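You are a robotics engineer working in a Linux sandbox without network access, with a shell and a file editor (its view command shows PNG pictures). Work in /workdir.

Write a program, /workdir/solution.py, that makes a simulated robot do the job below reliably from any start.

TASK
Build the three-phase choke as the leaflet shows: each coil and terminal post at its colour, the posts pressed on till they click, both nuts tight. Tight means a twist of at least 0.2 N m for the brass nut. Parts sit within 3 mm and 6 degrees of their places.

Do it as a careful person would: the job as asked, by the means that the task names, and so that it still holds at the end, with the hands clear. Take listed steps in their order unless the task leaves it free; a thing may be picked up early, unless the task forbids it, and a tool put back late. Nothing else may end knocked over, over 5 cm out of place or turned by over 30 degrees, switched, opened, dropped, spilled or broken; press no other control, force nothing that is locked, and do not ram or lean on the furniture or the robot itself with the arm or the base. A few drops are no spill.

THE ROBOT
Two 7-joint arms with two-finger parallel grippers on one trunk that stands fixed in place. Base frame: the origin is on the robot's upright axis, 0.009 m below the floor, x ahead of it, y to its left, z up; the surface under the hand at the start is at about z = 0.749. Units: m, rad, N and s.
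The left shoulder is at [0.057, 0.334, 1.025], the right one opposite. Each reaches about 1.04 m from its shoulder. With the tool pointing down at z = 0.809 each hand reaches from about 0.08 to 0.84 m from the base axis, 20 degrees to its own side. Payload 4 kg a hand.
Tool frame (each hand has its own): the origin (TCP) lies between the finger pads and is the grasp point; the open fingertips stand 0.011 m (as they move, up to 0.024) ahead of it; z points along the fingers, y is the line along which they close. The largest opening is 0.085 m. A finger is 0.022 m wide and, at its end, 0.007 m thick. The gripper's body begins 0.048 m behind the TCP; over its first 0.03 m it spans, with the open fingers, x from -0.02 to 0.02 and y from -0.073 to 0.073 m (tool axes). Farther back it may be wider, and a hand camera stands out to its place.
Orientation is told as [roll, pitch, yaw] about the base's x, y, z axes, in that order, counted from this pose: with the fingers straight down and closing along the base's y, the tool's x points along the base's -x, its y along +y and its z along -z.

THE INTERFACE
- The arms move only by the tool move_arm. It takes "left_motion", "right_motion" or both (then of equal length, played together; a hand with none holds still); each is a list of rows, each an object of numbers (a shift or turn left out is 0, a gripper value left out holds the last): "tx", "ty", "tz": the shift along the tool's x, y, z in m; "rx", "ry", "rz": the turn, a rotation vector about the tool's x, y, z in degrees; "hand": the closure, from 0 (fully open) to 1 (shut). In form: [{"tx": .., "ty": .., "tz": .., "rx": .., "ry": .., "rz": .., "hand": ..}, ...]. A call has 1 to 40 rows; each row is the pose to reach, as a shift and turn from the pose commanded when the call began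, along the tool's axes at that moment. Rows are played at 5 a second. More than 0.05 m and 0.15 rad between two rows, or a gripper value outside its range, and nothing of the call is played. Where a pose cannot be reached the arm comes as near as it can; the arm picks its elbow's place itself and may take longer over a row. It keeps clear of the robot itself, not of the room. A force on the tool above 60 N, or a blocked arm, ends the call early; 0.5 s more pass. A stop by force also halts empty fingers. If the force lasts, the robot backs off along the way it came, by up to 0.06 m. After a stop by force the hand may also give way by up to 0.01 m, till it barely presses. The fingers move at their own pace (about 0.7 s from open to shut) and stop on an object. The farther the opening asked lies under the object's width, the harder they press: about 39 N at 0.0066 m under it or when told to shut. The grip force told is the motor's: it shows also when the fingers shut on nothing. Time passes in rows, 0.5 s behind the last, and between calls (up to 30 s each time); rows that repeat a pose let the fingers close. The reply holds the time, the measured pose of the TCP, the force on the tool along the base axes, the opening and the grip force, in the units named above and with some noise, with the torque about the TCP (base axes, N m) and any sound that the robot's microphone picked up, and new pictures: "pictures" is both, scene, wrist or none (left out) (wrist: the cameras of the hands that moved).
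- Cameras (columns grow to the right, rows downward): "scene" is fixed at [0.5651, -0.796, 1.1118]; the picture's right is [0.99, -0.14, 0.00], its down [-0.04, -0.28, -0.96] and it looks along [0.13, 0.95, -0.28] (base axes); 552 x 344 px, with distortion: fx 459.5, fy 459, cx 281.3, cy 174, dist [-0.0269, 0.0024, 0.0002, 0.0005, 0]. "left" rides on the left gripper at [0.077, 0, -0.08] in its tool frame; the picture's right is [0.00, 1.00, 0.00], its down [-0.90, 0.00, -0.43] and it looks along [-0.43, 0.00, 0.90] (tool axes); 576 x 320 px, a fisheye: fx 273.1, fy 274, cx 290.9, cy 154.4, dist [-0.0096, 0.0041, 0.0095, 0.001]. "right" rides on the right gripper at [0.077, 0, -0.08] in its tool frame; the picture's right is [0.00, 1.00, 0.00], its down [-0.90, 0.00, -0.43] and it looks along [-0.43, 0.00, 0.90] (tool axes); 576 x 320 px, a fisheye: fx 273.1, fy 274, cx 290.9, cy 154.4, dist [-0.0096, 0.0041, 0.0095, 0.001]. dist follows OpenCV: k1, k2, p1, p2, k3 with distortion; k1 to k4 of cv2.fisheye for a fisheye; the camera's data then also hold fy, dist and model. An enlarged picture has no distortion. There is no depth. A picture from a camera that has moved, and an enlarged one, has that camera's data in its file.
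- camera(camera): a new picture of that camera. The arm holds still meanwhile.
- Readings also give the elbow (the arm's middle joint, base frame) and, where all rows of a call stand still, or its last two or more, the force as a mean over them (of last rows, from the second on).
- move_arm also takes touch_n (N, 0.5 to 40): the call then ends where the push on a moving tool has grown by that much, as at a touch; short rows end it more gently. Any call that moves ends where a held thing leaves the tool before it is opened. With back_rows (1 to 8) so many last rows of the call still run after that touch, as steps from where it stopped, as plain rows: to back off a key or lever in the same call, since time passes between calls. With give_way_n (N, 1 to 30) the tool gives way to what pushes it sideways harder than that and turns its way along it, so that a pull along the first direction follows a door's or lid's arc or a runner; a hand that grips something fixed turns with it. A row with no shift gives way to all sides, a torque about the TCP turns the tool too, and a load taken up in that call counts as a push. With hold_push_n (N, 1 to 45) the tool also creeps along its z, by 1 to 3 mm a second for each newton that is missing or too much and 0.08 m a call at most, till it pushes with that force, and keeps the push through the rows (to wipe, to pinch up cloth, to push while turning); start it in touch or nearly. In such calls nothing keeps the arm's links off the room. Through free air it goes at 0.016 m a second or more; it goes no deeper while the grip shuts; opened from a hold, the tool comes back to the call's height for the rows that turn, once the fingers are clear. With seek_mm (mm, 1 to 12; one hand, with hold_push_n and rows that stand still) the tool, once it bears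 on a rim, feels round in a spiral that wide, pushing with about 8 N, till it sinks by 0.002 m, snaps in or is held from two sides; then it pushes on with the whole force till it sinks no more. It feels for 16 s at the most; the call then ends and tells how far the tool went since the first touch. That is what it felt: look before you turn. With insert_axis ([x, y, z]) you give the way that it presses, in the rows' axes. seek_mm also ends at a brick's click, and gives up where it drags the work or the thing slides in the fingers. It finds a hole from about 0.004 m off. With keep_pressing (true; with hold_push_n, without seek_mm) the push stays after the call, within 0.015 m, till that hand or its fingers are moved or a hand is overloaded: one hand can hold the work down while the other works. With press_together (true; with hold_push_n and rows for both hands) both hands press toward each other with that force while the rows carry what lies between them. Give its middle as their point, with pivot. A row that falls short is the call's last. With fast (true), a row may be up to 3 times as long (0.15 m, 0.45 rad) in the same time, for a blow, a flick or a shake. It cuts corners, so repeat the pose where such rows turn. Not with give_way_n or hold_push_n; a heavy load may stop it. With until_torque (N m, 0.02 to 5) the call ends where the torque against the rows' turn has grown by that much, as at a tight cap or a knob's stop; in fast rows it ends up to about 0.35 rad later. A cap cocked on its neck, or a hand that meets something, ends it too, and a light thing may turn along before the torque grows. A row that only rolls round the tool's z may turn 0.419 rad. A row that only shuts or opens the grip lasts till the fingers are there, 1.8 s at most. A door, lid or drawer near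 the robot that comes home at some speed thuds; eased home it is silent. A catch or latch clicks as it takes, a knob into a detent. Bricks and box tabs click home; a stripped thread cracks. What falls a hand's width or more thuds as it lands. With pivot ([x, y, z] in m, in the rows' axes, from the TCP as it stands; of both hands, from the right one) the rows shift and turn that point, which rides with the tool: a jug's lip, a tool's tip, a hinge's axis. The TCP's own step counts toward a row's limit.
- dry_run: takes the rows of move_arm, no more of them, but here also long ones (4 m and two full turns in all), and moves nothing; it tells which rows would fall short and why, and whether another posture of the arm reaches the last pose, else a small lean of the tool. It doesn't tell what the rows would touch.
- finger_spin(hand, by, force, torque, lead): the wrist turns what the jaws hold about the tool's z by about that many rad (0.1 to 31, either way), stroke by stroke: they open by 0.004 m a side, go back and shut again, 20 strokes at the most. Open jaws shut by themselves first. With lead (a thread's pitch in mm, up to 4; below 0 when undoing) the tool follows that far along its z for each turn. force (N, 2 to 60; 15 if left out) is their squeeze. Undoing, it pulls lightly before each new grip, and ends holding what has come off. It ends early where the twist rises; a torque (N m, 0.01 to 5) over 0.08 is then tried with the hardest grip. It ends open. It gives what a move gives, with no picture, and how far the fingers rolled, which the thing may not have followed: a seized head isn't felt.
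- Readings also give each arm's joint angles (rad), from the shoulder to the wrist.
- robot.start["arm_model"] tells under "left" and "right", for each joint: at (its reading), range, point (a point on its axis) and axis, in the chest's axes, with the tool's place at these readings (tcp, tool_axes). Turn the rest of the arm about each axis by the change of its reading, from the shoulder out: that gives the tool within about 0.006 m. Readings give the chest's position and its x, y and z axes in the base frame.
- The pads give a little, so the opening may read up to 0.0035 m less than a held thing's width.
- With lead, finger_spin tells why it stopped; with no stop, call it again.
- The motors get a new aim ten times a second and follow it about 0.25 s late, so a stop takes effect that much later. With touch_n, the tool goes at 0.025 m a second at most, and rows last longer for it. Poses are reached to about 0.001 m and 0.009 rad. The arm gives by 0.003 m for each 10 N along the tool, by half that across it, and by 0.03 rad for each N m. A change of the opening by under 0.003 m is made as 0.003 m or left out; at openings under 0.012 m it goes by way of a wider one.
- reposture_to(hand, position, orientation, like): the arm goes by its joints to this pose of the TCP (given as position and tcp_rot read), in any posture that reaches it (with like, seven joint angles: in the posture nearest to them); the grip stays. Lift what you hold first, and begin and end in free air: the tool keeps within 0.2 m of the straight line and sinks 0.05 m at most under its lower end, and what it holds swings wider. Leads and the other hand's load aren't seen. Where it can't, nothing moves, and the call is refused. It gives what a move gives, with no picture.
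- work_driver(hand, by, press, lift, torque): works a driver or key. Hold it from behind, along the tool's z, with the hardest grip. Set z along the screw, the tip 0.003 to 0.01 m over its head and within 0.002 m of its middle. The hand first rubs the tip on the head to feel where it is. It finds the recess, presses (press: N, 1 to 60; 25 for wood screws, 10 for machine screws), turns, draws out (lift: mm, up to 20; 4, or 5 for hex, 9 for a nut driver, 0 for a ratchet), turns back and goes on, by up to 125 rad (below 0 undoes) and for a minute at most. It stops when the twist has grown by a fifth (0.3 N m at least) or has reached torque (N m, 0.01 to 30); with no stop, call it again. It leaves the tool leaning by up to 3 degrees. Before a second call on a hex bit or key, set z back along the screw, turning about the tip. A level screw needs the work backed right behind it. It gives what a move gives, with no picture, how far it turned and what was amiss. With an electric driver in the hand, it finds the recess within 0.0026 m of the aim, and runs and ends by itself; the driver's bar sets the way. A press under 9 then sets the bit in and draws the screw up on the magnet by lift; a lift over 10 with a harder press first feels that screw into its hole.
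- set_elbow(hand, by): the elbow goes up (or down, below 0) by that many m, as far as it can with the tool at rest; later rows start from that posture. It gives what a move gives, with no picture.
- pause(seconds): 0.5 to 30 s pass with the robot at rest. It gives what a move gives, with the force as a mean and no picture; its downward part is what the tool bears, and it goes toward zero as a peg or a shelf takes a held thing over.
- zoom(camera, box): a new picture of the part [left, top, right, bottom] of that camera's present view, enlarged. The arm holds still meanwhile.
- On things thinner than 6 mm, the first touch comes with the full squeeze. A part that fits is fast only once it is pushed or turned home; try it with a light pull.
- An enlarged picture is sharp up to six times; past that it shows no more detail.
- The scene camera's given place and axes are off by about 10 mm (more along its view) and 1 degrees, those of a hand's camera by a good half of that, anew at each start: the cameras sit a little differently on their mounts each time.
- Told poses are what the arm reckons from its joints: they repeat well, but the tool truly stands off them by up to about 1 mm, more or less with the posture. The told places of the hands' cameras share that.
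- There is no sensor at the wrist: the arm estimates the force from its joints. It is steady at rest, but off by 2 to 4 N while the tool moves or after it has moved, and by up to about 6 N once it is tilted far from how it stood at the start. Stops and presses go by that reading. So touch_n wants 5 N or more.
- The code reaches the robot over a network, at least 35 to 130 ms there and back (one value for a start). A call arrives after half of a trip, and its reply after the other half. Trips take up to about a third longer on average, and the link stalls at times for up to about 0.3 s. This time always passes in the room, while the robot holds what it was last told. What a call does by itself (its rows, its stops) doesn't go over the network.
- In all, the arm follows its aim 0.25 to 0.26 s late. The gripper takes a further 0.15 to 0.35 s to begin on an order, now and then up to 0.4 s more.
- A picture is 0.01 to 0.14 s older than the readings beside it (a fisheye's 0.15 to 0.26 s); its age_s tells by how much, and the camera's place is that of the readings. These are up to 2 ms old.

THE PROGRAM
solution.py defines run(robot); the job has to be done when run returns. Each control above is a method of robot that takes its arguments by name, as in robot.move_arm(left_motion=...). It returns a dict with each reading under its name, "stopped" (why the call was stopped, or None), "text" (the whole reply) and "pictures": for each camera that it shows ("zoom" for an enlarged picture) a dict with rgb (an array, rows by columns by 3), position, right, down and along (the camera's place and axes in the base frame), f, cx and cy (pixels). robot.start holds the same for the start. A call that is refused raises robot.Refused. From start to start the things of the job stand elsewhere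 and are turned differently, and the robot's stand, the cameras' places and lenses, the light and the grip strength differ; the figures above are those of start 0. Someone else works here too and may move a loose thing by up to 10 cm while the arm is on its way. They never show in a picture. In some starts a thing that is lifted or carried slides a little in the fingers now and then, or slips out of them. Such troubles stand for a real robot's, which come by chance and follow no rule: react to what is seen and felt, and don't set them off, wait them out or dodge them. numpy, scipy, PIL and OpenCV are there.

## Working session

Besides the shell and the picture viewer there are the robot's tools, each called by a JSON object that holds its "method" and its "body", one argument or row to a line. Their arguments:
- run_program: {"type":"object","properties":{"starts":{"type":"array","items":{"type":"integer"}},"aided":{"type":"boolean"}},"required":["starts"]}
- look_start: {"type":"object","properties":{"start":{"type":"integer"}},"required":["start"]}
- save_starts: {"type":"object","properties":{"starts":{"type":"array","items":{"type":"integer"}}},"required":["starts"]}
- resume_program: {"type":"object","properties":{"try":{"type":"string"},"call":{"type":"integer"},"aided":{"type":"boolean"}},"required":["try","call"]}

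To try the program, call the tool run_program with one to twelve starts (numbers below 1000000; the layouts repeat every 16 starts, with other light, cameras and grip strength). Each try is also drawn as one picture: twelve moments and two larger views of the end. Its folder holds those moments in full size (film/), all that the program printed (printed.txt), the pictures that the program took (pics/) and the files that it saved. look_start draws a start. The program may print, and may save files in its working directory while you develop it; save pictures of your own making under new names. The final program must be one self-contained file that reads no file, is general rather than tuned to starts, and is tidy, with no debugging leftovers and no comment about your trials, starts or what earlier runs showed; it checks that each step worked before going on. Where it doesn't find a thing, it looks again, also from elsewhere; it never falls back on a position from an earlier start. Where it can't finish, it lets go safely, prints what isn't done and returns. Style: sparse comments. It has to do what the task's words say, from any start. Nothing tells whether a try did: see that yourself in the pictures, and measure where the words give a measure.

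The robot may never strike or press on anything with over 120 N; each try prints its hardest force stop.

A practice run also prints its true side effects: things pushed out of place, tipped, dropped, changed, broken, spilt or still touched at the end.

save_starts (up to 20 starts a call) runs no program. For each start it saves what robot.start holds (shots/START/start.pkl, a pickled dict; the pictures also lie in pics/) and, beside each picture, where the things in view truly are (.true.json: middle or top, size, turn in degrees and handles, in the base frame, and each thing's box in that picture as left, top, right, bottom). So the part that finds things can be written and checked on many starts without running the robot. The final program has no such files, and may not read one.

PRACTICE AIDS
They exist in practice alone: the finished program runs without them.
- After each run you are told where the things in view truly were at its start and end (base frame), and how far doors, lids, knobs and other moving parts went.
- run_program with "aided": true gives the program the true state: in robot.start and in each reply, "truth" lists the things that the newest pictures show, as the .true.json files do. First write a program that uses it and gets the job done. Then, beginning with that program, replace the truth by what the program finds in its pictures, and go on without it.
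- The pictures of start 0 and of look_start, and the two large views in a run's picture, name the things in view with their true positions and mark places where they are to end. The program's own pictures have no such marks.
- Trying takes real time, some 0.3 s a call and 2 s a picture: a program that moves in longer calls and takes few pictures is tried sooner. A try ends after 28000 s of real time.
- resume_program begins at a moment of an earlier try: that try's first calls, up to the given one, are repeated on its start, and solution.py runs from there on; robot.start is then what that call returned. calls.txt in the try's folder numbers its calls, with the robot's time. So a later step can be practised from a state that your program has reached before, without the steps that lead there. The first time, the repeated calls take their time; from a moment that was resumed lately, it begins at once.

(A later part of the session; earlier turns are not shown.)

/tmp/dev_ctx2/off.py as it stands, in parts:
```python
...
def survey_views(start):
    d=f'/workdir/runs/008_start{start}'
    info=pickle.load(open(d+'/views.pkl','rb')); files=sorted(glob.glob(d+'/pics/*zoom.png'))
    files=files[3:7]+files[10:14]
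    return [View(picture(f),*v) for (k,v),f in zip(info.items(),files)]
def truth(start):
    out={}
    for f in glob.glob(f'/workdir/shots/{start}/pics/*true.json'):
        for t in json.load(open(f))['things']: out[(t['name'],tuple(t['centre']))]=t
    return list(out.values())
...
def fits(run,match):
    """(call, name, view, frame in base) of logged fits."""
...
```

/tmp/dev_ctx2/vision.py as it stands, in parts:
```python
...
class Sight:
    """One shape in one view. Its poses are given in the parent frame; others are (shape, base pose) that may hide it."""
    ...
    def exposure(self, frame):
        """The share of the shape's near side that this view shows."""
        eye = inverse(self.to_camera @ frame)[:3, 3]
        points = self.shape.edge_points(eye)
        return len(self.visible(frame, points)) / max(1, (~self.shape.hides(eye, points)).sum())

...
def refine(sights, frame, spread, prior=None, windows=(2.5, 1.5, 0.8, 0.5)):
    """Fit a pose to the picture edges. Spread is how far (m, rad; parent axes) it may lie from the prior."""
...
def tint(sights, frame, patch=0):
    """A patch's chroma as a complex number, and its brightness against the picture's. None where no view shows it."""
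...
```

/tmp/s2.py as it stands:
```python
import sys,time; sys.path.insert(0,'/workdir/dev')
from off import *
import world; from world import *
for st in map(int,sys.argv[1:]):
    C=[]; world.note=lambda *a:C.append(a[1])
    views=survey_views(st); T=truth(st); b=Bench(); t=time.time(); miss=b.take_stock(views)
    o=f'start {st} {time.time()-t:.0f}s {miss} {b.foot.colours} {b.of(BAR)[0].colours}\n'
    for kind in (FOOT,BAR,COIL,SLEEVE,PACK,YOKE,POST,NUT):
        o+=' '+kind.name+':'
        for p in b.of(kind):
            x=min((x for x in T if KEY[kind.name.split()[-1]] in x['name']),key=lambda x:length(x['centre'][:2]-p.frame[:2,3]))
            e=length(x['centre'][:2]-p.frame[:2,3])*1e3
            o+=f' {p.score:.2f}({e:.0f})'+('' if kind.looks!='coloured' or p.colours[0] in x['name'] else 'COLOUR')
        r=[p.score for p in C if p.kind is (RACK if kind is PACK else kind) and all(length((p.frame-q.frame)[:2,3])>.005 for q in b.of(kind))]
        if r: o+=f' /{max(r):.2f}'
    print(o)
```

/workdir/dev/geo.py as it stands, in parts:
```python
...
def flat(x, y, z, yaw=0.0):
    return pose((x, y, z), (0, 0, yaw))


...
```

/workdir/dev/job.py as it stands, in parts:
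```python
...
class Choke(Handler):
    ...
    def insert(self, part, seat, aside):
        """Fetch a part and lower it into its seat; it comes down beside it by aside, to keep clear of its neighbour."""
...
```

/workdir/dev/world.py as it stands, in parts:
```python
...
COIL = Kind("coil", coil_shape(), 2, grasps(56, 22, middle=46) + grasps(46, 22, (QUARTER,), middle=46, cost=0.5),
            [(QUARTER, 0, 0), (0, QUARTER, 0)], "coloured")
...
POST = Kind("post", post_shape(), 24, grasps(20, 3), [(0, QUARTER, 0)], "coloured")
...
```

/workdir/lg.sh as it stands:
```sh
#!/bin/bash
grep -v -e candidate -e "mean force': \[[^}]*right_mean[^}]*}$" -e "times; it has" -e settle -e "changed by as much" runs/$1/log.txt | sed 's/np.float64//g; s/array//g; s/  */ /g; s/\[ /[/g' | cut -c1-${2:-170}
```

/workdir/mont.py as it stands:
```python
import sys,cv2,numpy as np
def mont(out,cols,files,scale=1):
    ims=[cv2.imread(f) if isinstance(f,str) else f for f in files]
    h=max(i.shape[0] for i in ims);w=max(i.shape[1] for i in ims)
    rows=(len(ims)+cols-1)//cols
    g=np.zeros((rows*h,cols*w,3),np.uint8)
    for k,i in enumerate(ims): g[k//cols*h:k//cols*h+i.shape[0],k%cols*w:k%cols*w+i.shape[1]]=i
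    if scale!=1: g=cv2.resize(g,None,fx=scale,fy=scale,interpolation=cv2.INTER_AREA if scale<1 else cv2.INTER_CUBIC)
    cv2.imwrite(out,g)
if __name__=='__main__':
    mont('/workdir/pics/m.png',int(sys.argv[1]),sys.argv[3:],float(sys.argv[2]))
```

{"method": "run_program", "body": {
  "starts": [0,1,3,4,5,7,13,14]
}}

```text
start 0: the simulator could not run this start; take another

start 1: the program did not end by itself; ended at 53 s after 29 calls; force stops 0; side effects: none; picture: runs/012_start1/film.png
truly, at the start (base frame, m): choke foot middle [0.687, -0.032, 0.799], turned -88.0 degrees; lamination pack middle [0.672, 0.216, 0.782], turned -78.0 degrees; lamination pack middle [0.715, 0.225, 0.782], turned -78.0 degrees; lamination pack middle [0.758, 0.235, 0.782], turned -78.0 degrees; red coil middle [0.567, -0.276, 0.764], turned -99.0 degrees; yellow coil middle [0.611, -0.189, 0.764], turned -95.0 degrees; blue coil middle [0.709, -0.268, 0.764], turned -92.0 degrees; yoke pack middle [0.789, -0.231, 0.746], turned -82.0 degrees; clamp bar middle [0.582, -0.009, 0.747], turned -72.0 degrees; insulating sleeve middle [0.802, 0.067, 0.791], turned -85.0 degrees; insulating sleeve middle [0.807, 0.015, 0.791], turned -85.0 degrees; red terminal post middle [0.479, 0.103, 0.751], turned -53.0 degrees; yellow terminal post middle [0.595, 0.192, 0.751], turned -68.0 degrees; blue terminal post middle [0.419, 0.106, 0.751], turned -101.0 degrees; brass nut middle [0.601, 0.133, 0.744], turned -84.0 degrees; brass nut middle [0.493, 0.189, 0.744], turned -111.0 degrees
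truly, at the end (base frame, m): choke foot middle [0.687, -0.032, 0.799], turned -88.0 degrees; lamination pack middle [0.672, 0.216, 0.782], turned -78.0 degrees; lamination pack middle [0.715, 0.225, 0.782], turned -78.0 degrees; lamination pack middle [0.758, 0.235, 0.782], turned -78.0 degrees; red coil middle [0.567, -0.276, 0.764], turned -99.0 degrees; yellow coil middle [0.611, -0.189, 0.764], turned -95.0 degrees; blue coil middle [0.709, -0.268, 0.764], turned -92.0 degrees; yoke pack middle [0.789, -0.231, 0.746], turned -82.0 degrees; clamp bar middle [0.582, -0.009, 0.747], turned -72.0 degrees; insulating sleeve middle [0.802, 0.067, 0.791], turned -85.0 degrees; insulating sleeve middle [0.807, 0.015, 0.791], turned -85.0 degrees; red terminal post middle [0.479, 0.103, 0.751], turned -53.0 degrees; yellow terminal post middle [0.595, 0.192, 0.751], turned -68.0 degrees; blue terminal post middle [0.419, 0.106, 0.751], turned -101.0 degrees; brass nut middle [0.601, 0.133, 0.744], turned -84.0 degrees; brass nut middle [0.493, 0.189, 0.744], turned -111.0 degrees

start 3: the program ran to its end; ended at 744 s after 351 calls; force stops 0; side effects: none; picture: runs/012_start3/film.png
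truly, at the start (base frame, m): choke foot middle [0.649, -0.009, 0.798], turned -80.0 degrees; lamination pack middle [0.677, 0.228, 0.781], turned -90.0 degrees; lamination pack middle [0.721, 0.228, 0.781], turned -90.0 degrees; lamination pack middle [0.765, 0.228, 0.781], turned -90.0 degrees; red coil middle [0.453, -0.183, 0.763], turned -68.0 degrees; yellow coil middle [0.449, -0.102, 0.763], turned -84.0 degrees; blue coil middle [0.582, -0.188, 0.763], turned -93.0 degrees; yoke pack middle [0.767, -0.253, 0.745], turned -92.0 degrees; clamp bar middle [0.548, -0.047, 0.746], turned -83.0 degrees; insulating sleeve middle [0.761, 0.01, 0.79], turned -95.0 degrees; insulating sleeve middle [0.756, -0.042, 0.79], turned -95.0 degrees; red terminal post middle [0.463, 0.039, 0.75], turned -96.0 degrees; yellow terminal post middle [0.561, 0.097, 0.75], turned -79.0 degrees; blue terminal post middle [0.481, 0.116, 0.75], turned -108.0 degrees; brass nut middle [0.621, 0.124, 0.743], turned -82.0 degrees; brass nut middle [0.584, 0.195, 0.743], turned -92.0 degrees
truly, at the end (base frame, m): choke foot middle [0.648, -0.009, 0.798], turned -80.0 degrees; lamination pack middle [0.658, -0.007, 0.78], turned -80.0 degrees; lamination pack middle [0.649, -0.008, 0.78], turned -80.0 degrees; lamination pack middle [0.639, -0.01, 0.78], turned -80.0 degrees; red coil middle [0.64, 0.041, 0.788], turned -80.0 degrees; yellow coil middle [0.649, -0.008, 0.788], turned -80.0 degrees; blue coil middle [0.657, -0.057, 0.788], turned -80.0 degrees; yoke pack middle [0.649, -0.009, 0.83], turned -80.0 degrees; clamp bar middle [0.528, -0.009, 0.746], turned -80.0 degrees; insulating sleeve middle [0.634, 0.075, 0.789], turned -101.0 degrees; insulating sleeve middle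 [0.663, -0.093, 0.789], turned -145.0 degrees; red terminal post middle [0.463, 0.039, 0.75], turned -96.0 degrees; yellow terminal post middle [0.561, 0.097, 0.75], turned -79.0 degrees; blue terminal post middle [0.481, 0.116, 0.75], turned -108.0 degrees; brass nut middle [0.621, 0.124, 0.743], turned -82.0 degrees; brass nut middle [0.584, 0.195, 0.743], turned -92.0 degrees
Not done: the clamp bar would not go in

start 4: the simulator could not run this start; take another

start 5: the program ran to its end; ended at 1383 s after 467 calls; force stops 0; side effects: none; picture: runs/012_start5/film.png
truly, at the start (base frame, m): choke foot middle [0.626, -0.058, 0.797], turned -108.0 degrees; lamination pack middle [0.687, 0.167, 0.78], turned -107.0 degrees; lamination pack middle [0.729, 0.154, 0.78], turned -107.0 degrees; lamination pack middle [0.771, 0.141, 0.78], turned -107.0 degrees; red coil middle [0.512, -0.319, 0.762], turned -98.0 degrees; yellow coil middle [0.47, -0.196, 0.762], turned -71.0 degrees; blue coil middle [0.555, -0.223, 0.762], turned -64.0 degrees; yoke pack middle [0.701, -0.313, 0.744], turned -86.0 degrees; clamp bar middle [0.52, -0.052, 0.745], turned -99.0 degrees; insulating sleeve middle [0.737, -0.032, 0.789], turned -103.0 degrees; insulating sleeve middle [0.726, -0.083, 0.789], turned -103.0 degrees; red terminal post middle [0.499, 0.084, 0.749], turned -118.0 degrees; yellow terminal post middle [0.564, 0.137, 0.749], turned -122.0 degrees; blue terminal post middle [0.404, 0.076, 0.749], turned -121.0 degrees; brass nut middle [0.622, 0.135, 0.742], turned -97.0 degrees; brass nut middle [0.603, 0.2, 0.742], turned -105.0 degrees
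truly, at the end (base frame, m): choke foot middle [0.627, -0.058, 0.797], turned -108.0 degrees; lamination pack middle [0.637, -0.062, 0.779], turned -108.0 degrees; lamination pack middle [0.627, -0.059, 0.779], turned -108.0 degrees; lamination pack middle [0.618, -0.055, 0.779], turned -108.0 degrees; red coil middle [0.643, -0.011, 0.787], turned -108.0 degrees; yellow coil middle [0.628, -0.058, 0.787], turned -108.0 degrees; blue coil middle [0.612, -0.106, 0.787], turned -108.0 degrees; yoke pack middle [0.627, -0.058, 0.829], turned -108.0 degrees; clamp bar middle [0.627, -0.058, 0.84], turned -108.0 degrees; insulating sleeve middle [0.654, 0.022, 0.788], turned -31.0 degrees; insulating sleeve middle [0.6, -0.139, 0.788], turned -167.0 degrees; red terminal post middle [0.639, -0.024, 0.858], turned -78.0 degrees; yellow terminal post middle [0.627, -0.058, 0.858], turned 128.0 degrees; blue terminal post middle [0.616, -0.092, 0.858], turned 131.0 degrees; brass nut middle [0.6, -0.139, 0.851], turned 88.0 degrees; brass nut middle [0.653, 0.023, 0.851], turned -108.0 degrees

start 7: the simulator could not run this start; take another

start 13: the simulator could not run this start; take another

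start 14: the program ran to its end; ended at 670 s after 287 calls; force stops 0; side effects: none; picture: runs/012_start14/film.png
truly, at the start (base frame, m): choke foot middle [0.614, 0.088, 0.793], turned -84.0 degrees; lamination pack middle [0.643, 0.325, 0.776], turned -95.0 degrees; lamination pack middle [0.687, 0.321, 0.776], turned -95.0 degrees; lamination pack middle [0.73, 0.317, 0.776], turned -95.0 degrees; red coil middle [0.423, -0.054, 0.758], turned -80.0 degrees; yellow coil middle [0.596, -0.114, 0.758], turned -79.0 degrees; blue coil middle [0.571, -0.201, 0.758], turned -81.0 degrees; yoke pack middle [0.772, -0.14, 0.74], turned -81.0 degrees; clamp bar middle [0.512, 0.052, 0.741], turned -87.0 degrees; insulating sleeve middle [0.74, 0.048, 0.785], turned -101.0 degrees; insulating sleeve middle [0.73, -0.003, 0.785], turned -101.0 degrees; red terminal post middle [0.426, 0.127, 0.745], turned -91.0 degrees; yellow terminal post middle [0.506, 0.194, 0.745], turned -119.0 degrees; blue terminal post middle [0.576, 0.353, 0.745], turned -81.0 degrees; brass nut middle [0.589, 0.243, 0.738], turned -81.0 degrees; brass nut middle [0.562, 0.291, 0.738], turned -72.0 degrees
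truly, at the end (base frame, m): choke foot middle [0.614, 0.088, 0.793], turned -84.0 degrees; lamination pack middle [0.625, 0.089, 0.775], turned -84.0 degrees; lamination pack middle [0.615, 0.088, 0.775], turned -84.0 degrees; lamination pack middle [0.605, 0.087, 0.775], turned -84.0 degrees; red coil middle [0.61, 0.138, 0.783], turned -84.0 degrees; yellow coil middle [0.615, 0.089, 0.783], turned -84.0 degrees; blue coil middle [0.441, 0.037, 0.758], turned -84.0 degrees; yoke pack middle [0.772, -0.14, 0.74], turned -81.0 degrees; clamp bar middle [0.512, 0.052, 0.741], turned -87.0 degrees; insulating sleeve middle [0.606, 0.172, 0.784], turned -35.0 degrees; insulating sleeve middle [0.623, 0.004, 0.784], turned -110.0 degrees; red terminal post middle [0.426, 0.127, 0.745], turned -91.0 degrees; yellow terminal post middle [0.506, 0.194, 0.745], turned -119.0 degrees; blue terminal post middle [0.576, 0.353, 0.745], turned -81.0 degrees; brass nut middle [0.589, 0.243, 0.738], turned -81.0 degrees; brass nut middle [0.562, 0.291, 0.738], turned -72.0 degrees
Not done: the blue coil is nowhere to be seen
```

```bash
cd /workdir; free -m; ls runs | grep 012; cat runs/012_start1/printed.txt | tail -20; ls runs/012_start0 | head -3; dmesg 2>/dev/null | tail -3; cat /sys/fs/cgroup/memory.max /sys/fs/cgroup/memory.peak /sys/fs/cgroup/memory.events 2>/dev/null
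```

```text
               total        used        free      shared  buff/cache   available
Mem:            3984         299        3700          13         204        3685
Swap:              0           0           0
012_start0
012_start1
012_start13
012_start14
012_start3
012_start4
012_start5
012_start7
log.txt
pics
printed.txt
```

```bash
cd /workdir && ./lg.sh 012_start5 130 | sed -n '/plan nut/,$p' | sed 's/ at \[.*//' | head -130
```

```text
[263 582s] plan nut direct left 0.12 (h-0.00 l0.00) (h-0.06 l0.00)
[266 596s] locate nut 0.67 1.0 moved [0.4 0.4 1. ] [-1 2 0]
[266 596s] knurl 0.94 [0.2 0. -0.2] [-1 2 259]
[273 607s] grip 0.0252 [0.9 0.1 0.8] off [0. 0.2 0.2] [-7 2 0]
[274 609s] lookout [18. 0. 0.] 0.96
[276 613s] in hand nut 0.73 moved [-0.62 0.16 0.67] [-2. -11. 0.]
[276 613s] knurl 0.97 [0.2 -0. -0.1] [-3 -10 -7]
[277 613s] locate foot 0.83 0.31 moved [0.8 0.8 -0.4] [1 -2 3]
[278 613s] mark 0.95 [0.46 0.21 0.17]
[282 623s] sank 7.2 [0. 0.2] [0.4 -1.8 -0.2]
[283 679s] finger_spin None {'fingers rolled': 10.001, 'strokes': 5}
[283 679s] spun 10 10.001 False (h2.50 l0.02) [0.2 -0.5 25.3]
[286 687s] locate nut 0.81 1.0 moved [-0.2 -0.3 1.1] [-2 7 0]
[286 687s] knurl 0.94 [0.9 0.1 -0.9] [7 -26 -59]
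[292 697s] nut height 5.54
[293 758s] finger_spin None {'fingers rolled': 12.915, 'strokes': 5}
[293 758s] spun 24.3 12.915 False (h-0.40 l0.00) [-0.4 0.6 25.6]
[296 762s] locate nut 0.75 1.0 moved [-1.3 0. 0.8] [-8 9 0]
[296 762s] knurl 0.95 [0.9 0.1 -0.8] [6 -26 147]
[299 768s] nut height 3.0
[300 826s] finger_spin None {'fingers rolled': 11.572, 'strokes': 5}
[300 826s] spun 11.6 11.572 False (h0.93 l0.01) [0. -0.1 25.7]
[303 832s] locate nut 0.73 1.0 moved [-0.9 -0.1 1.1] [-6 12 0]
[303 832s] knurl 0.93 [0.9 0.1 -0.7] [2 -29 67]
[306 838s] nut height 1.02
[308 840s] locate nut 0.7 1.0 moved [-0.9 -0.1 0.5] [-7 14 0]
[308 840s] knurl 0.94 [1. 0.1 -0.8] [7 -30 68]
[308 840s] plan nut relay [480.7 -139.6 734.2] [0 0 -576] left 0.0 (h-0.00 l0.00) (h-0.58 l0.00)
[310 845s] locate nut 0.75 1.0 moved [0.7 0.1 0.5] [5 2 0]
[310 845s] knurl 0.92 [0. -0.1 0.1] [0 3 143]
[314 852s] grip 0.0256 [-1.1 -1.1 -0.2] off [-0.2 0.2 0.2] [0 2 -5]
[317 861s] in hand nut 0.72 moved [-0.55 -0.11 0.76] [9. -11. 0.]
[317 861s] knurl 0.96 [-0.6 0.1 0.6] [5 14 136]
[320 866s] set down [0.8 0.1 0.2] [-2 0 2] [1.9 -0.3 -0.1]
[322 870s] plan nut direct right 0.1 (h0.21 l0.00) (h-0.05 l0.00)
[325 885s] locate nut 0.71 1.0 moved [-0.7 0.2 0.8] [-4 2 0]
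[325 885s] knurl 0.94 [0.1 0.2 -0.3] [-1 3 137]
[329 892s] grip 0.0256 [-1.9 -1.5 0. ] off [-0.6 0.1 -0.1] [0 0 -1]
[330 894s] lookout [0. 0. 18.] 0.96
[332 898s] in hand nut 0.73 moved [-1.17 -0.22 1.07] [12. -18. 0.]
[332 898s] knurl 0.95 [-0.5 -0.2 0.5] [9 3 140]
[333 898s] locate foot 0.89 0.31 moved [-0.3 -1.2 0.4] [1 -1 -4]
[334 898s] mark 0.86 [-0.2 0.09 0.55]
[338 907s] sank 6.7 [0.7 -0.2] [-0.2 -1. 2.3]
[339 945s] finger_spin None {'fingers rolled': 10.001, 'strokes': 4}
[339 945s] spun 10 10.001 False (h-3.78 l0.02) [0.1 0.1 25.6]
[342 955s] locate nut 0.72 1.0 moved [-0.6 -0.5 1.2] [-14 6 0]
[342 955s] knurl 0.93 [0.4 0.6 -0.7] [6 -1 -59]
[348 965s] nut height 5.72
[349 1031s] finger_spin None {'fingers rolled': 17.977, 'strokes': 6}
[349 1031s] spun 25.3 17.977 False (h0.82 l0.01) [0.3 0. 24.5]
[352 1037s] locate nut 0.71 1.0 moved [0.1 -0.3 -0.1] [-16 -14 0]
[352 1037s] knurl 0.93 [-0.3 0.2 0. ] [7 16 77]
[358 1046s] nut height 2.07
[359 1089s] finger_spin None {'fingers rolled': 6.894, 'strokes': 4}
[359 1089s] spun 6.9 6.894 False (h-3.81 l0.02) [0. 0.2 26.6]
[362 1100s] locate nut 0.72 1.0 moved [-0.1 -0.2 0.4] [-15 -3 0]
[362 1100s] knurl 0.93 [0.2 0.4 -0.4] [6 4 261]
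[368 1109s] nut height 0.71
[370 1111s] locate nut 0.71 1.0 moved [-0.2 -0.5 -0.1] [-15 -4 0]
[370 1111s] knurl 0.94 [0.1 0.4 -0.3] [6 4 261]
[372 1114s] locate nut 0.7 1.0 moved [0.1 -0.5 0.7] [-16 -4 0]
[372 1114s] knurl 0.93 [0.2 0.5 -0.5] [8 7 0]
[378 1123s] nut height 0.44
[379 1166s] finger_spin the twist at the wrist rose to the torque asked for {'fingers rolled': 5.236, 'strokes': 6}
[379 1166s] spun 17.3 5.236 True (h-2.44 l0.01) [0.1 0.2 26.1]
[380 1168s] tight True
[383 1182s] locate nut 0.73 1.0 moved [0.4 -0.3 0.2] [-6 11 0]
[383 1182s] knurl 0.94 [1. 0.1 -0.8] [6 -29 72]
[389 1191s] nut height 0.11
[390 1229s] finger_spin the twist at the wrist rose to the torque asked for {'fingers rolled': 3.7, 'strokes': 4}
[390 1229s] spun 15.6 3.7 True (h2.48 l0.01) [0.2 -0.5 26.5]
[391 1231s] tight True
[391 1231s] plan red post direct left 0.14 (h-0.26 l0.10) (h0.47 l0.10)
[393 1238s] locate red post 0.88 1.0 moved [0.7 -0.3 -0.2] [-2 -1 0]
[400 1250s] grip 0.0196 [2.5 0.1 -0.1] off [0.3 0.2 -0.1] [5 4 4]
[401 1252s] lookout [18. 0. 0.] 0.96
[403 1256s] in hand red post 0.89 moved [-0.04 -0.07 -0.43] [-2. -2. 0.]
[404 1256s] locate foot 0.93 0.22 moved [0.8 1.6 -0.4] [0 -1 -1]
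[405 1256s] mark 1.0 [0.74 0.7 0.08]
[409 1266s] sank 1.3 [-0. -0.1] [1.9 -0.5 1.7]
[410 1267s] press [0. 0. -4.8] [0.1 -0.2 -0.1] [-1.7 1.2 6. ]
[411 1268s] press [-0.3 0.2 -9.6] [0.1 -0.1 -0.2] [-3.8 2.5 12.2]
[412 1270s] press [-1.1 0.7 -14.4] [0.1 -0. -0.2] [-3.8 2.3 16.7]
[413 1271s] move_arm None {'heard': 'snap'}
[413 1271s] press [-1.9 1.2 -19.2] [0.1 0.5 -2.3] [-5. 2.3 19.3]
[414 1273s] ease [0.1 0.5 -2.3] [0.2 0.4 -2.3] [-1.9 -0.2 -1.5]
[417 1277s] locate red post 0.87 1.0 moved [-0.6 -0.2 1.1] [5 4 0]
[417 1277s] plan yellow post direct right 0.3 (h0.52 l0.00) (h-1.37 l0.00)
[420 1294s] locate yellow post 0.94 1.0 moved [-0.5 1.2 0.4] [0 0 0]
[424 1302s] grip 0.0196 [-1.7 -0.8 -0.4] off [-0.2 0.2 0.4] [-2 0 2]
[425 1304s] lookout [0. -18. 0.] 0.96
[427 1310s] in hand yellow post 0.91 moved [-0.14 0.05 -0.02] [-1. -1. -0.]
[428 1310s] locate foot 0.93 0.24 moved [-1.4 -1.3 0.3] [-1 0 -1]
[429 1310s] mark 0.98 [0.73 0.13 -0.07]
[436 1324s] sank 1.4 [0.4 0.2] [-1.8 -0.9 0. ]
[437 1325s] press [0. 0. -4.8] [0.4 0.2 -0.1] [-1.7 -1.3 6.8]
[438 1326s] press [-0.3 -0.3 -9.6] [0.4 0.2 -0.2] [-3.3 -2.1 12. ]
[439 1328s] press [-1. -0.7 -14.4] [0.3 0.2 -0.3] [-3.7 -2.1 18.6]
[440 1329s] move_arm None {'heard': 'snap'}
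[440 1329s] press [-1.7 -1.1 -19.2] [-0.3 0. -3. ] [-2.7 -2.7 21. ]
[441 1331s] ease [-0.3 0. -3. ] [-0.1 0. -3.1] [-0.1 -1. -0.9]
[444 1335s] locate yellow post 0.91 0.84 moved [0.2 0.4 1.4] [-4 -1 0]
[444 1335s] plan blue post direct right 0.17 (h0.52 l0.00) (h-1.37 l0.00)
[446 1341s] locate blue post 0.89 1.0 moved [-0.6 1.1 0.3] [1 1 0]
[450 1349s] grip 0.0196 [-0.9 0.8 -0.7] off [-0.2 0.1 -0.2] [-2 0 0]
[451 1351s] lookout [0. -18. 18.] 0.94
[453 1356s] in hand blue post 0.94 moved [-0.1 0.04 0.13] [-0. -2. -0.]
[454 1356s] locate foot 0.94 0.2 moved [0.1 0.1 0.2] [0 -1 0]
[455 1356s] mark 1.0 [0.7 0.07 -0.23]
[459 1366s] sank 0.9 [0.1 0.2] [-0.8 -1.6 -0.8]
[460 1368s] press [0. 0. -4.8] [0.1 0.3 -0.1] [-2.3 -1.3 7.3]
[461 1369s] press [-0.5 -0.3 -9.6] [0.1 0.4 -0.2] [-4. -2.4 12.9]
[462 1370s] move_arm None {'heard': 'snap'}
[462 1370s] press [-1.3 -0.7 -14.4] [-0.2 -0. -1.1] [-4.1 -2.1 18.8]
[463 1372s] ease [-0.2 -0. -1.1] [-0.2 0.1 -1.1] [-0.1 0.5 -0.5]
[466 1376s] locate blue post 0.91 0.84 moved [0. 0.4 -0.1] [0 -1 0]
```

```bash
cd /workdir && for s in 0 1 4 7 13; do echo == $s; ls runs/012_start$s/pics | tail -1; tail -2 runs/012_start$s/log.txt | cut -c1-150; cat runs/012_start$s/printed.txt; done; cat >> /tmp/s2.py <<'E'
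import resource; print('peak MB',resource.getrusage(resource.RUSAGE_SELF).ru_maxrss//1024)
E
python3 /tmp/s2.py 1
```

```text
== 0
036_zoom.png
[29 56s] candidate foot 0.73 [0.7497 0.007  0.7498] -74
[29 56s] candidate foot 0.61 [0.7483 0.013  0.7499] -74
== 1
036_zoom.png
== 4
036_zoom.png
== 7
036_zoom.png
[29 55s] candidate foot 0.87 [ 0.6049 -0.0015  0.7419] -91
== 13
036_zoom.png
[29 54s] candidate foot 0.85 [0.6861 0.0817 0.7393] -79
[29 54s] candidate foot 0.62 [0.6871 0.0756 0.7395] -79
start 1 41s [] ['red', 'yellow', 'blue'] ['blue', 'yellow', 'red']
 foot: 0.85(0) /0.56 clamp bar: 0.92(1) /0.63 coil: 0.87(1) 0.86(0) 0.80(0) /0.59 sleeve: 0.77(0) 0.75(0) /0.60 pack: 0.83(1) 0.83(2) 0.83(2) /0.47 yoke: 0.90(1) post: 0.88(0) 0.86(0) 0.81(1) /0.64 nut: 0.91(1) 0.89(0) /0.48
peak MB 1042tail: cannot open 'runs/012_start1/log.txt' for reading: No such file or directory
tail: cannot open 'runs/012_start4/log.txt' for reading: No such file or directory
```

```bash
cd /workdir && ./lg.sh 012_start3 150 | sed 's/ at \[.*//' | sed -n '/plan yoke/,$p' | head -40; echo; ./lg.sh 012_start14 250 | sed 's/ at \[.*//' | sed -n '/plan red coil/,$p' | head -70
```

```text
[217 470s] plan yoke direct right 0.76 (h-1.61 l0.00) (h-1.40 l0.00)
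[219 476s] locate yoke 0.94 1.0 moved [0.4 -0.1 -0.2] [0 -1 0]
[226 488s] grip 0.03 [0.1 0.8 0.2] off [-0.4 0. -0.3] [-7 2 -1]
[227 490s] lookout [0. 0. 0.] 0.0
[229 497s] in hand yoke 0.91 moved [-0.04 0.12 3.63] [-4. 0. -0.]
[230 497s] locate foot 0.73 0.1 moved [0.1 0.1 0.4] [-2 2 -1]
[235 507s] sank 0.3 [0.6 0. ] [0.7 1.1 -3.2]
[238 510s] locate yoke 0.9 0.92 moved [0.6 0.2 -0.2] [-3 1 -1]
[238 510s] plan clamp bar direct right 1.09 (h-1.45 l0.00) (h-1.40 l0.00)
[240 515s] locate clamp bar 0.97 0.97 moved [0.4 -0.1 0. ] [0 -1 0]
[244 524s] grip 0.0379 [0.2 0.5 0.3] off [-0.1 -0. -0.1] [-2 3 1]
[245 526s] lookout [0. 0. 0.] 0.0
[247 530s] in hand clamp bar 0.95 moved [-0.43 -0.05 -0.27] [0. -0. 1.]
[248 530s] locate foot 0.0 0.13 moved [-0.3 -11.8 0. ] [0 0 -30]
[248 530s] MISHAP the foot has moved
[252 538s] in hand clamp bar 0.94 moved [0.01 -0.03 -0.02] [1. 1. 0.]
[255 544s] set down [0. -0.6 0.2] [3 1 0] [1. 0.1 -1.7]
[261 557s] search clamp bar 0.92 [528.9 -28.6 735.2] [0 0 1738]
[261 557s] plan clamp bar direct right 1.09 (h-1.40 l0.00) (h-1.40 l0.00)
[263 564s] locate clamp bar 0.96 0.97 moved [0.3 0.1 0.1] [0 -1 1]
[267 573s] grip 0.0379 [0.9 1.8 1.4] off [0.2 0.4 -0.2] [0 -2 2]
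[268 575s] lookout [0. 0. 0.] 0.0
[269 578s] move_arm stopped in row 8 (right hand): the held thing left the tool; the commanded pose is now the measured one 
[269 578s] MISHAP the right arm stopped: stopped in row 8 (right hand): the held thing left the tool; the commanded pose is now the measured one
[275 590s] search clamp bar 0.92 [548.6 -24.8 735.1] [0 0 1807]
[275 590s] plan clamp bar direct right 1.67 (h-1.33 l0.00) (h-1.40 l0.00)
[277 597s] locate clamp bar 0.96 0.97 moved [0.4 -0.2 0.2] [0 -1 0]
[284 609s] grip 0.0379 [0.8 2. 0.1] off [0.1 -0.3 -0.6] [0 3 -1]
[285 611s] lookout [0. 0. 0.] 0.0
[287 616s] in hand clamp bar 0.95 moved [-0.27 -0.07 3.64] [1. 1. -0.]
[288 616s] locate foot 0.01 0.2 moved [-2.2 -17.1 -0.1] [0 0 148]
[288 616s] MISHAP the foot has moved
[292 624s] in hand clamp bar 0.96 moved [0.03 -0.02 -0.04] [0. 1. 1.]
[296 630s] set down [0.3 -0.2 0.3] [1 1 -1] [-0.1 0.8 -0.5]
[302 643s] search clamp bar 0.92 [527.6 -8.8 735.2] [0 0 1747]
[302 643s] plan clamp bar direct right 1.1 (h-1.39 l0.00) (h-1.40 l0.00)
[304 650s] locate clamp bar 0.96 0.97 moved [0.3 -0.1 0.2] [0 0 0]
[308 658s] grip 0.0379 [0. 2.1 0.9] off [-0.2 0.2 -0.6] [2 2 4]
[309 660s] lookout [0. 0. 0.] 0.0
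[311 665s] in hand clamp bar 0.95 moved [-0.3 -0.11 -0.23] [0. 0. 3.]

[152 341s] plan red coil direct left 0.64 (h1.74 l0.00) (h1.68 l0.00)
[154 346s] locate red coil 0.83 1.0 moved [-0.6 -1.3 -0.4] [0 4 2]
[158 355s] grip 0.0559 [-1.9 -0.9 0.5] off [-0.5 -0.3 -0.2] [2 -2 1]
[159 357s] lookout [36. 36. 18.] 0.86
[161 363s] in hand red coil 0.78 moved [-0.88 -0.03 -0.15] [-4. 1. -3.]
[162 363s] locate foot 0.9 0.34 moved [0.1 0.1 0.1] [-1 -1 0]
[163 363s] mark 0.91 [0.1 0.51 -0.08]
[167 377s] sank -0.4 [0.4 0.3] [0.6 -0.9 -3.1]
[170 381s] locate red coil 0.86 0.61 moved [-0.1 -0.5 -0.4] [-6 1 -2]
[170 381s] plan yellow coil direct right 0.75 (h-1.38 l0.10) (h-1.47 l0.10)
[173 396s] locate yellow coil 0.87 1.0 moved [-0.8 -0.3 0.3] [0 1 0]
[179 407s] grip 0.0559 [-0.5 -2.8 1.2] off [-0.1 -0.4 -0.1] [1 1 -4]
[180 409s] lookout [0. -36. 0.] 0.91
[182 413s] in hand yellow coil 0.8 moved [-0.23 -0.17 -0.27] [-0. 2. 1.]
[183 413s] locate foot 0.92 0.21 moved [-1.8 -0.6 1. ] [-1 0 -4]
[184 413s] mark 0.91 [0.43 -0.29 0.02]
[191 430s] sank -0.5 [0.4 -0.1] [0.8 -2.1 -2.4]
[194 434s] locate yellow coil 0.85 0.49 moved [0.9 -0.6 0. ] [-6 -5 1]
[194 434s] plan blue coil direct right 0.4 (h-1.42 l0.00) (h-1.47 l0.00)
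[196 440s] locate blue coil 0.86 1.0 moved [-0.4 -1. 0.2] [-1 0 -3]
[201 450s] grip 0.0559 [0.3 -1.7 3.9] off [0.2 0.6 0. ] [2 -2 5]
[202 452s] lookout [-36. -36. 18.] 0.86
[204 457s] in hand blue coil 0.81 moved [-0.79 -0.1 0.13] [-2. -0. 6.]
[205 457s] locate foot 0.93 0.25 moved [0.1 0.2 -0.5] [1 0 0]
[206 457s] mark 0.92 [0.53 -0.21 0.28]
[210 466s] sank 62.8 [0. 0.4] [1.2 -1.4 -1.3]
[212 470s] sank 62.8 [0.4 0.5] [0.8 -1.3 -1.1]
[214 473s] sank 62.7 [0.7 0.7] [1.3 -1.7 -1.3]
[216 477s] sank 62.9 [-0.5 0.6] [1.6 -1.4 -2.2]
[218 480s] sank 62.8 [-1.1 -0.3] [0.2 -1.4 -1.6]
[220 484s] sank 62.9 [-0.5 -0.3] [0.8 -1.2 -0.9]
[222 490s] sank 2.9 [-0.3 -0.9] [-0.6 -1. -1.9]
[224 494s] sank 3.2 [0.7 -0.6] [-2.5 -3.8 -2.7]
[226 497s] sank 3.2 [0.8 -0.4] [-1.7 -4.4 -2.7]
[228 501s] sank 3.0 [0.5 -0.2] [-0.7 -2.3 -2.7]
[230 504s] sank 2.8 [-0.8 -0.2] [-0.5 -1.4 -1.6]
[232 508s] sank 2.9 [-1.5 -0.7] [0.1 0.2 -1.3]
[234 511s] sank 2.9 [-1.6 -0.7] [0.1 1.6 -1.3]
[236 514s] sank 2.9 [-1.4 -0.8] [-1.4 1.1 -1.3]
[238 518s] MISHAP the blue coil does not go in
[242 528s] in hand blue coil 0.8 moved [1.24 0.13 2.77] [3. 29. 2.]
[245 533s] set down [-0.6 0.1 -0.2] [1 -1 -4] [1.1 -0.6 -1.5]
[251 546s] search red coil 0.84 [440.1 37.6 729.8] [2 -3 1677]
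[251 546s] search yellow coil 0.55 [451.5 38.9 729.9] [3 -5 1681]
[251 546s] search yellow coil 0.48 [431.2 36.7 730.2] [3 -2 1688]
[251 546s] search red coil 0.48 [411.7 33. 759.1] [1148 1295 1300]
[251 546s] search yellow coil 0.46 [467.7 39.1 759.2] [1270 -1110 -1109]
[251 546s] search red coil 0.46 [467.7 39.2 759.1] [1262 -1123 -1124]
[251 546s] search yellow coil 0.44 [441.4 25. 729.9] [-1 0 1697]
[251 546s] search yellow coil 0.43 [439.2 46.6 729.7] [0 -2 1680]
[251 546s] search red coil 0.42 [411.7 35.8 759. ] [1204 1215 1216]
[269 601s] search red coil 0.83 [439.7 37.1 730.1] [1 1 1676]
[269 601s] search red coil 0.44 [467.4 43.9 758.5] [1262 -1127 -1125]
[269 601s] search red coil 0.44 [411.7 38.3 758.9] [1154 1286 1290]
[269 601s] search yellow coil 0.44 [412. 35.9 758.9] [1133 1315 1319]
[269 601s] search yellow coil 0.43 [438.4 49.9 729.8] [-2 -2 1677]
[287 669s] search red coil 0.82 [440. 36.8 730.1] [-1 -2 1673]
[287 669s] search red coil 0.51 [450.1 37.6 730.1] [0 -1 1675]
[287 669s] search yellow coil 0.49 [922.7 223.6 753.9] [1123 1263 -1123]
[287 669s] search red coil 0.44 [468.1 40.3 758.5] [1261 -1132 -1127]
```

```bash
cd /workdir && grep -n "^ *\(249\|250\|251\)\b" runs/012_start14/calls.txt | cut -c1-150; Z=$(ls runs/012_start14/pics/*zoom.png | tail -18 | head -2); python3 mont.py 4 0.65 runs/012_start3/f0230_foot0.jpg runs/012_start3/f0248_foot0.jpg runs/012_start14/f0206_mark0.jpg runs/012_start14/f0205_foot0.jpg $Z runs/012_start5/f0334_mark0.jpg runs/012_start5/f0405_mark0.jpg
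```

```text
249:249 543.0 s zoom
250:250 546.5 s move_arm
251:251 546.8 s zoom
```

View /workdir/pics/m.png

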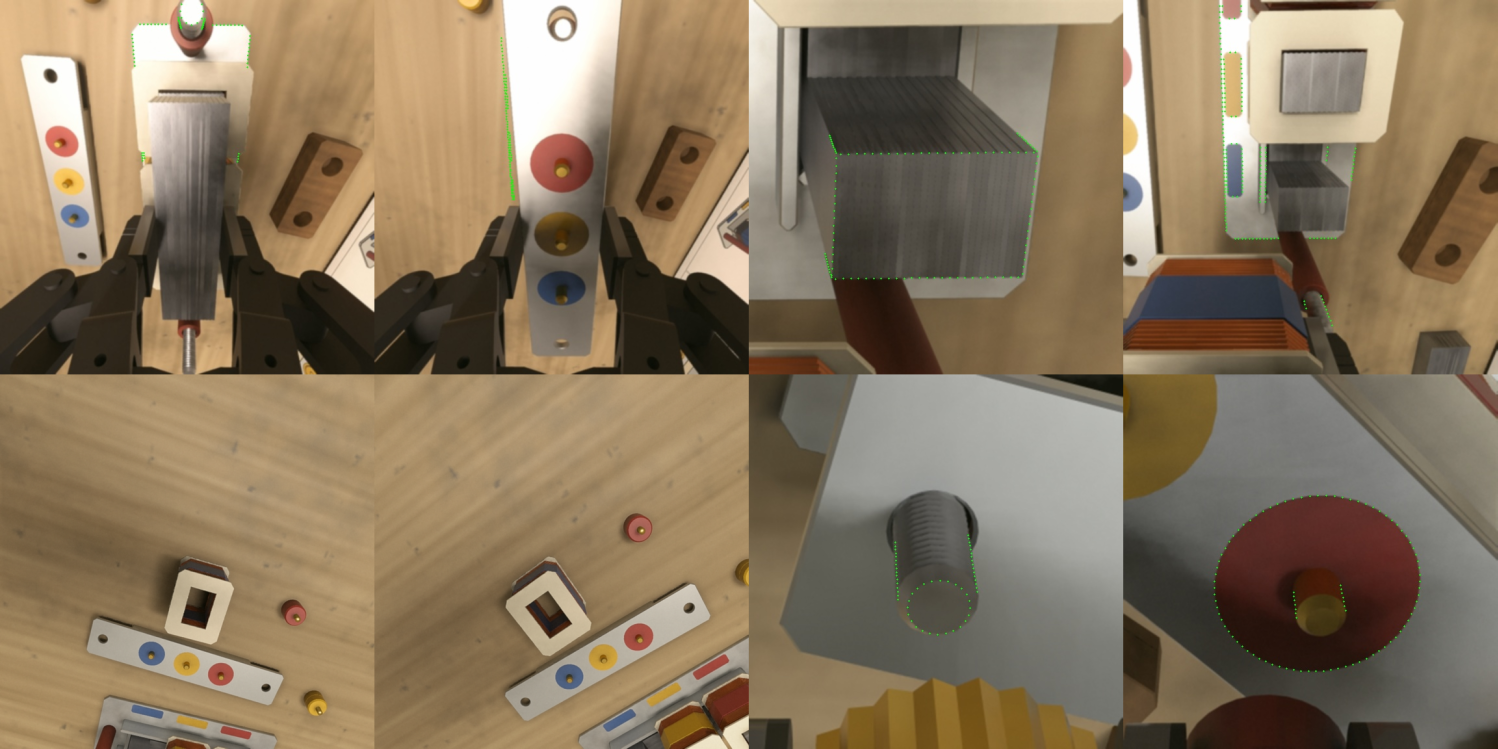

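```bash
cd /workdir && cat > /tmp/c1.py <<'E'
import sys; sys.path.insert(0,'/workdir/dev')
from off import *
from world import *
for run in sys.argv[1:]:
    out={}
    for c,n,v,fr in fits(run,lambda c,n:('coil' in n or 'post' in n) and 'held' not in n):
        if fr[2,3]>.752: continue
        k=COIL if 'coil' in n else POST
        t=tint([Sight(v,k.shape)],fr); out.setdefault(n,[]).append(t and f'{abs(t[0]):.2f}@{np.angle(t[0]):.2f}')
    print(run,out)
for st in (0,1,2,3,5,7,10,13):
    V=survey_views(st); o=''
    for t in truth(st):
        if 'coil' in t['name']:
            fr=flat(*t['centre'][:2],t['foot_top_z'][0],np.radians(t['yaw'])); o+=' | '+t['name'][0]
            for v in V:
                s=Sight(v,COIL.shape)
                if s.exposure(fr)>.3:
                    f=refine([s],fr,(.003,.003,.0004,.002,.002,.02)); x=tint([s],f)
                    if x: o+=f' {abs(x[0]):.2f}@{np.angle(x[0]):.1f}'
    print(st,o)
E
python3 /tmp/c1.py 010_start2 010_start7 012_start3 012_start5 012_start14
```

```text
010_start2 {'red coil': ['0.60@0.20'], 'yellow coil': ['0.66@0.70'], 'blue coil': ['0.25@-2.40'], 'red post': ['0.47@0.15'], 'yellow post': ['0.59@0.64'], 'blue post': ['0.18@-2.85']}
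010_start7 {'red coil': ['0.31@0.68', '0.63@0.21']}
012_start3 {'red coil': ['0.58@0.29'], 'yellow coil': ['0.71@0.64'], 'blue coil': ['0.10@-1.92']}
012_start5 {'red coil': ['0.60@0.19'], 'yellow coil': ['0.66@0.72'], 'blue coil': ['0.22@-2.54'], 'red post': ['0.54@0.30'], 'yellow post': ['0.63@0.76'], 'blue post': ['0.28@-2.61']}
012_start14 {'red coil': ['0.73@0.21'], 'yellow coil': ['0.71@0.70'], 'blue coil': ['0.24@-2.38']}
0  | r 0.59@0.3 0.40@0.4 | y 0.63@0.7 0.69@0.7 0.64@0.7 | b 0.11@-2.6
1  | r 0.62@0.2 | y 0.67@0.7 0.64@0.7 0.55@0.6 0.66@0.7 0.62@0.7 | b 0.37@-2.4 0.10@-1.7
2  | r 0.59@0.2 0.52@0.3 0.46@0.3 | y 0.59@0.7 0.65@0.7 0.62@0.7 | b 0.25@-2.4 0.25@-2.4 0.16@0.5 0.23@-2.5 0.24@-2.4
3  | r 0.65@0.2 0.50@0.4 0.61@0.3 | y 0.54@0.6 0.58@0.6 0.55@0.6 | b 0.08@-1.3 0.17@0.1 0.34@0.5 0.12@-0.0
5  | r 0.44@0.3 | y 0.72@0.7 0.54@0.7 0.68@0.7 | b 0.33@-2.4 0.06@0.2
7  | r 0.55@0.3 | y 0.69@0.7 0.68@0.7 0.66@0.7 0.63@0.7 0.60@0.7 0.64@0.7 | b 0.13@-2.2 0.16@0.8
10  | r 0.50@0.3 0.48@0.3 0.47@0.3 | y 0.65@0.7 0.62@0.7 0.60@0.7 0.53@0.7 0.57@0.7 0.53@0.7 | b 0.18@-2.4 0.13@0.7
13  | r 0.61@0.3 0.60@0.3 0.61@0.3 | y 0.52@0.6 0.65@0.6 0.65@0.6 0.61@0.6 | b 0.28@-2.4 0.15@-2.2 0.17@-2.2
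```

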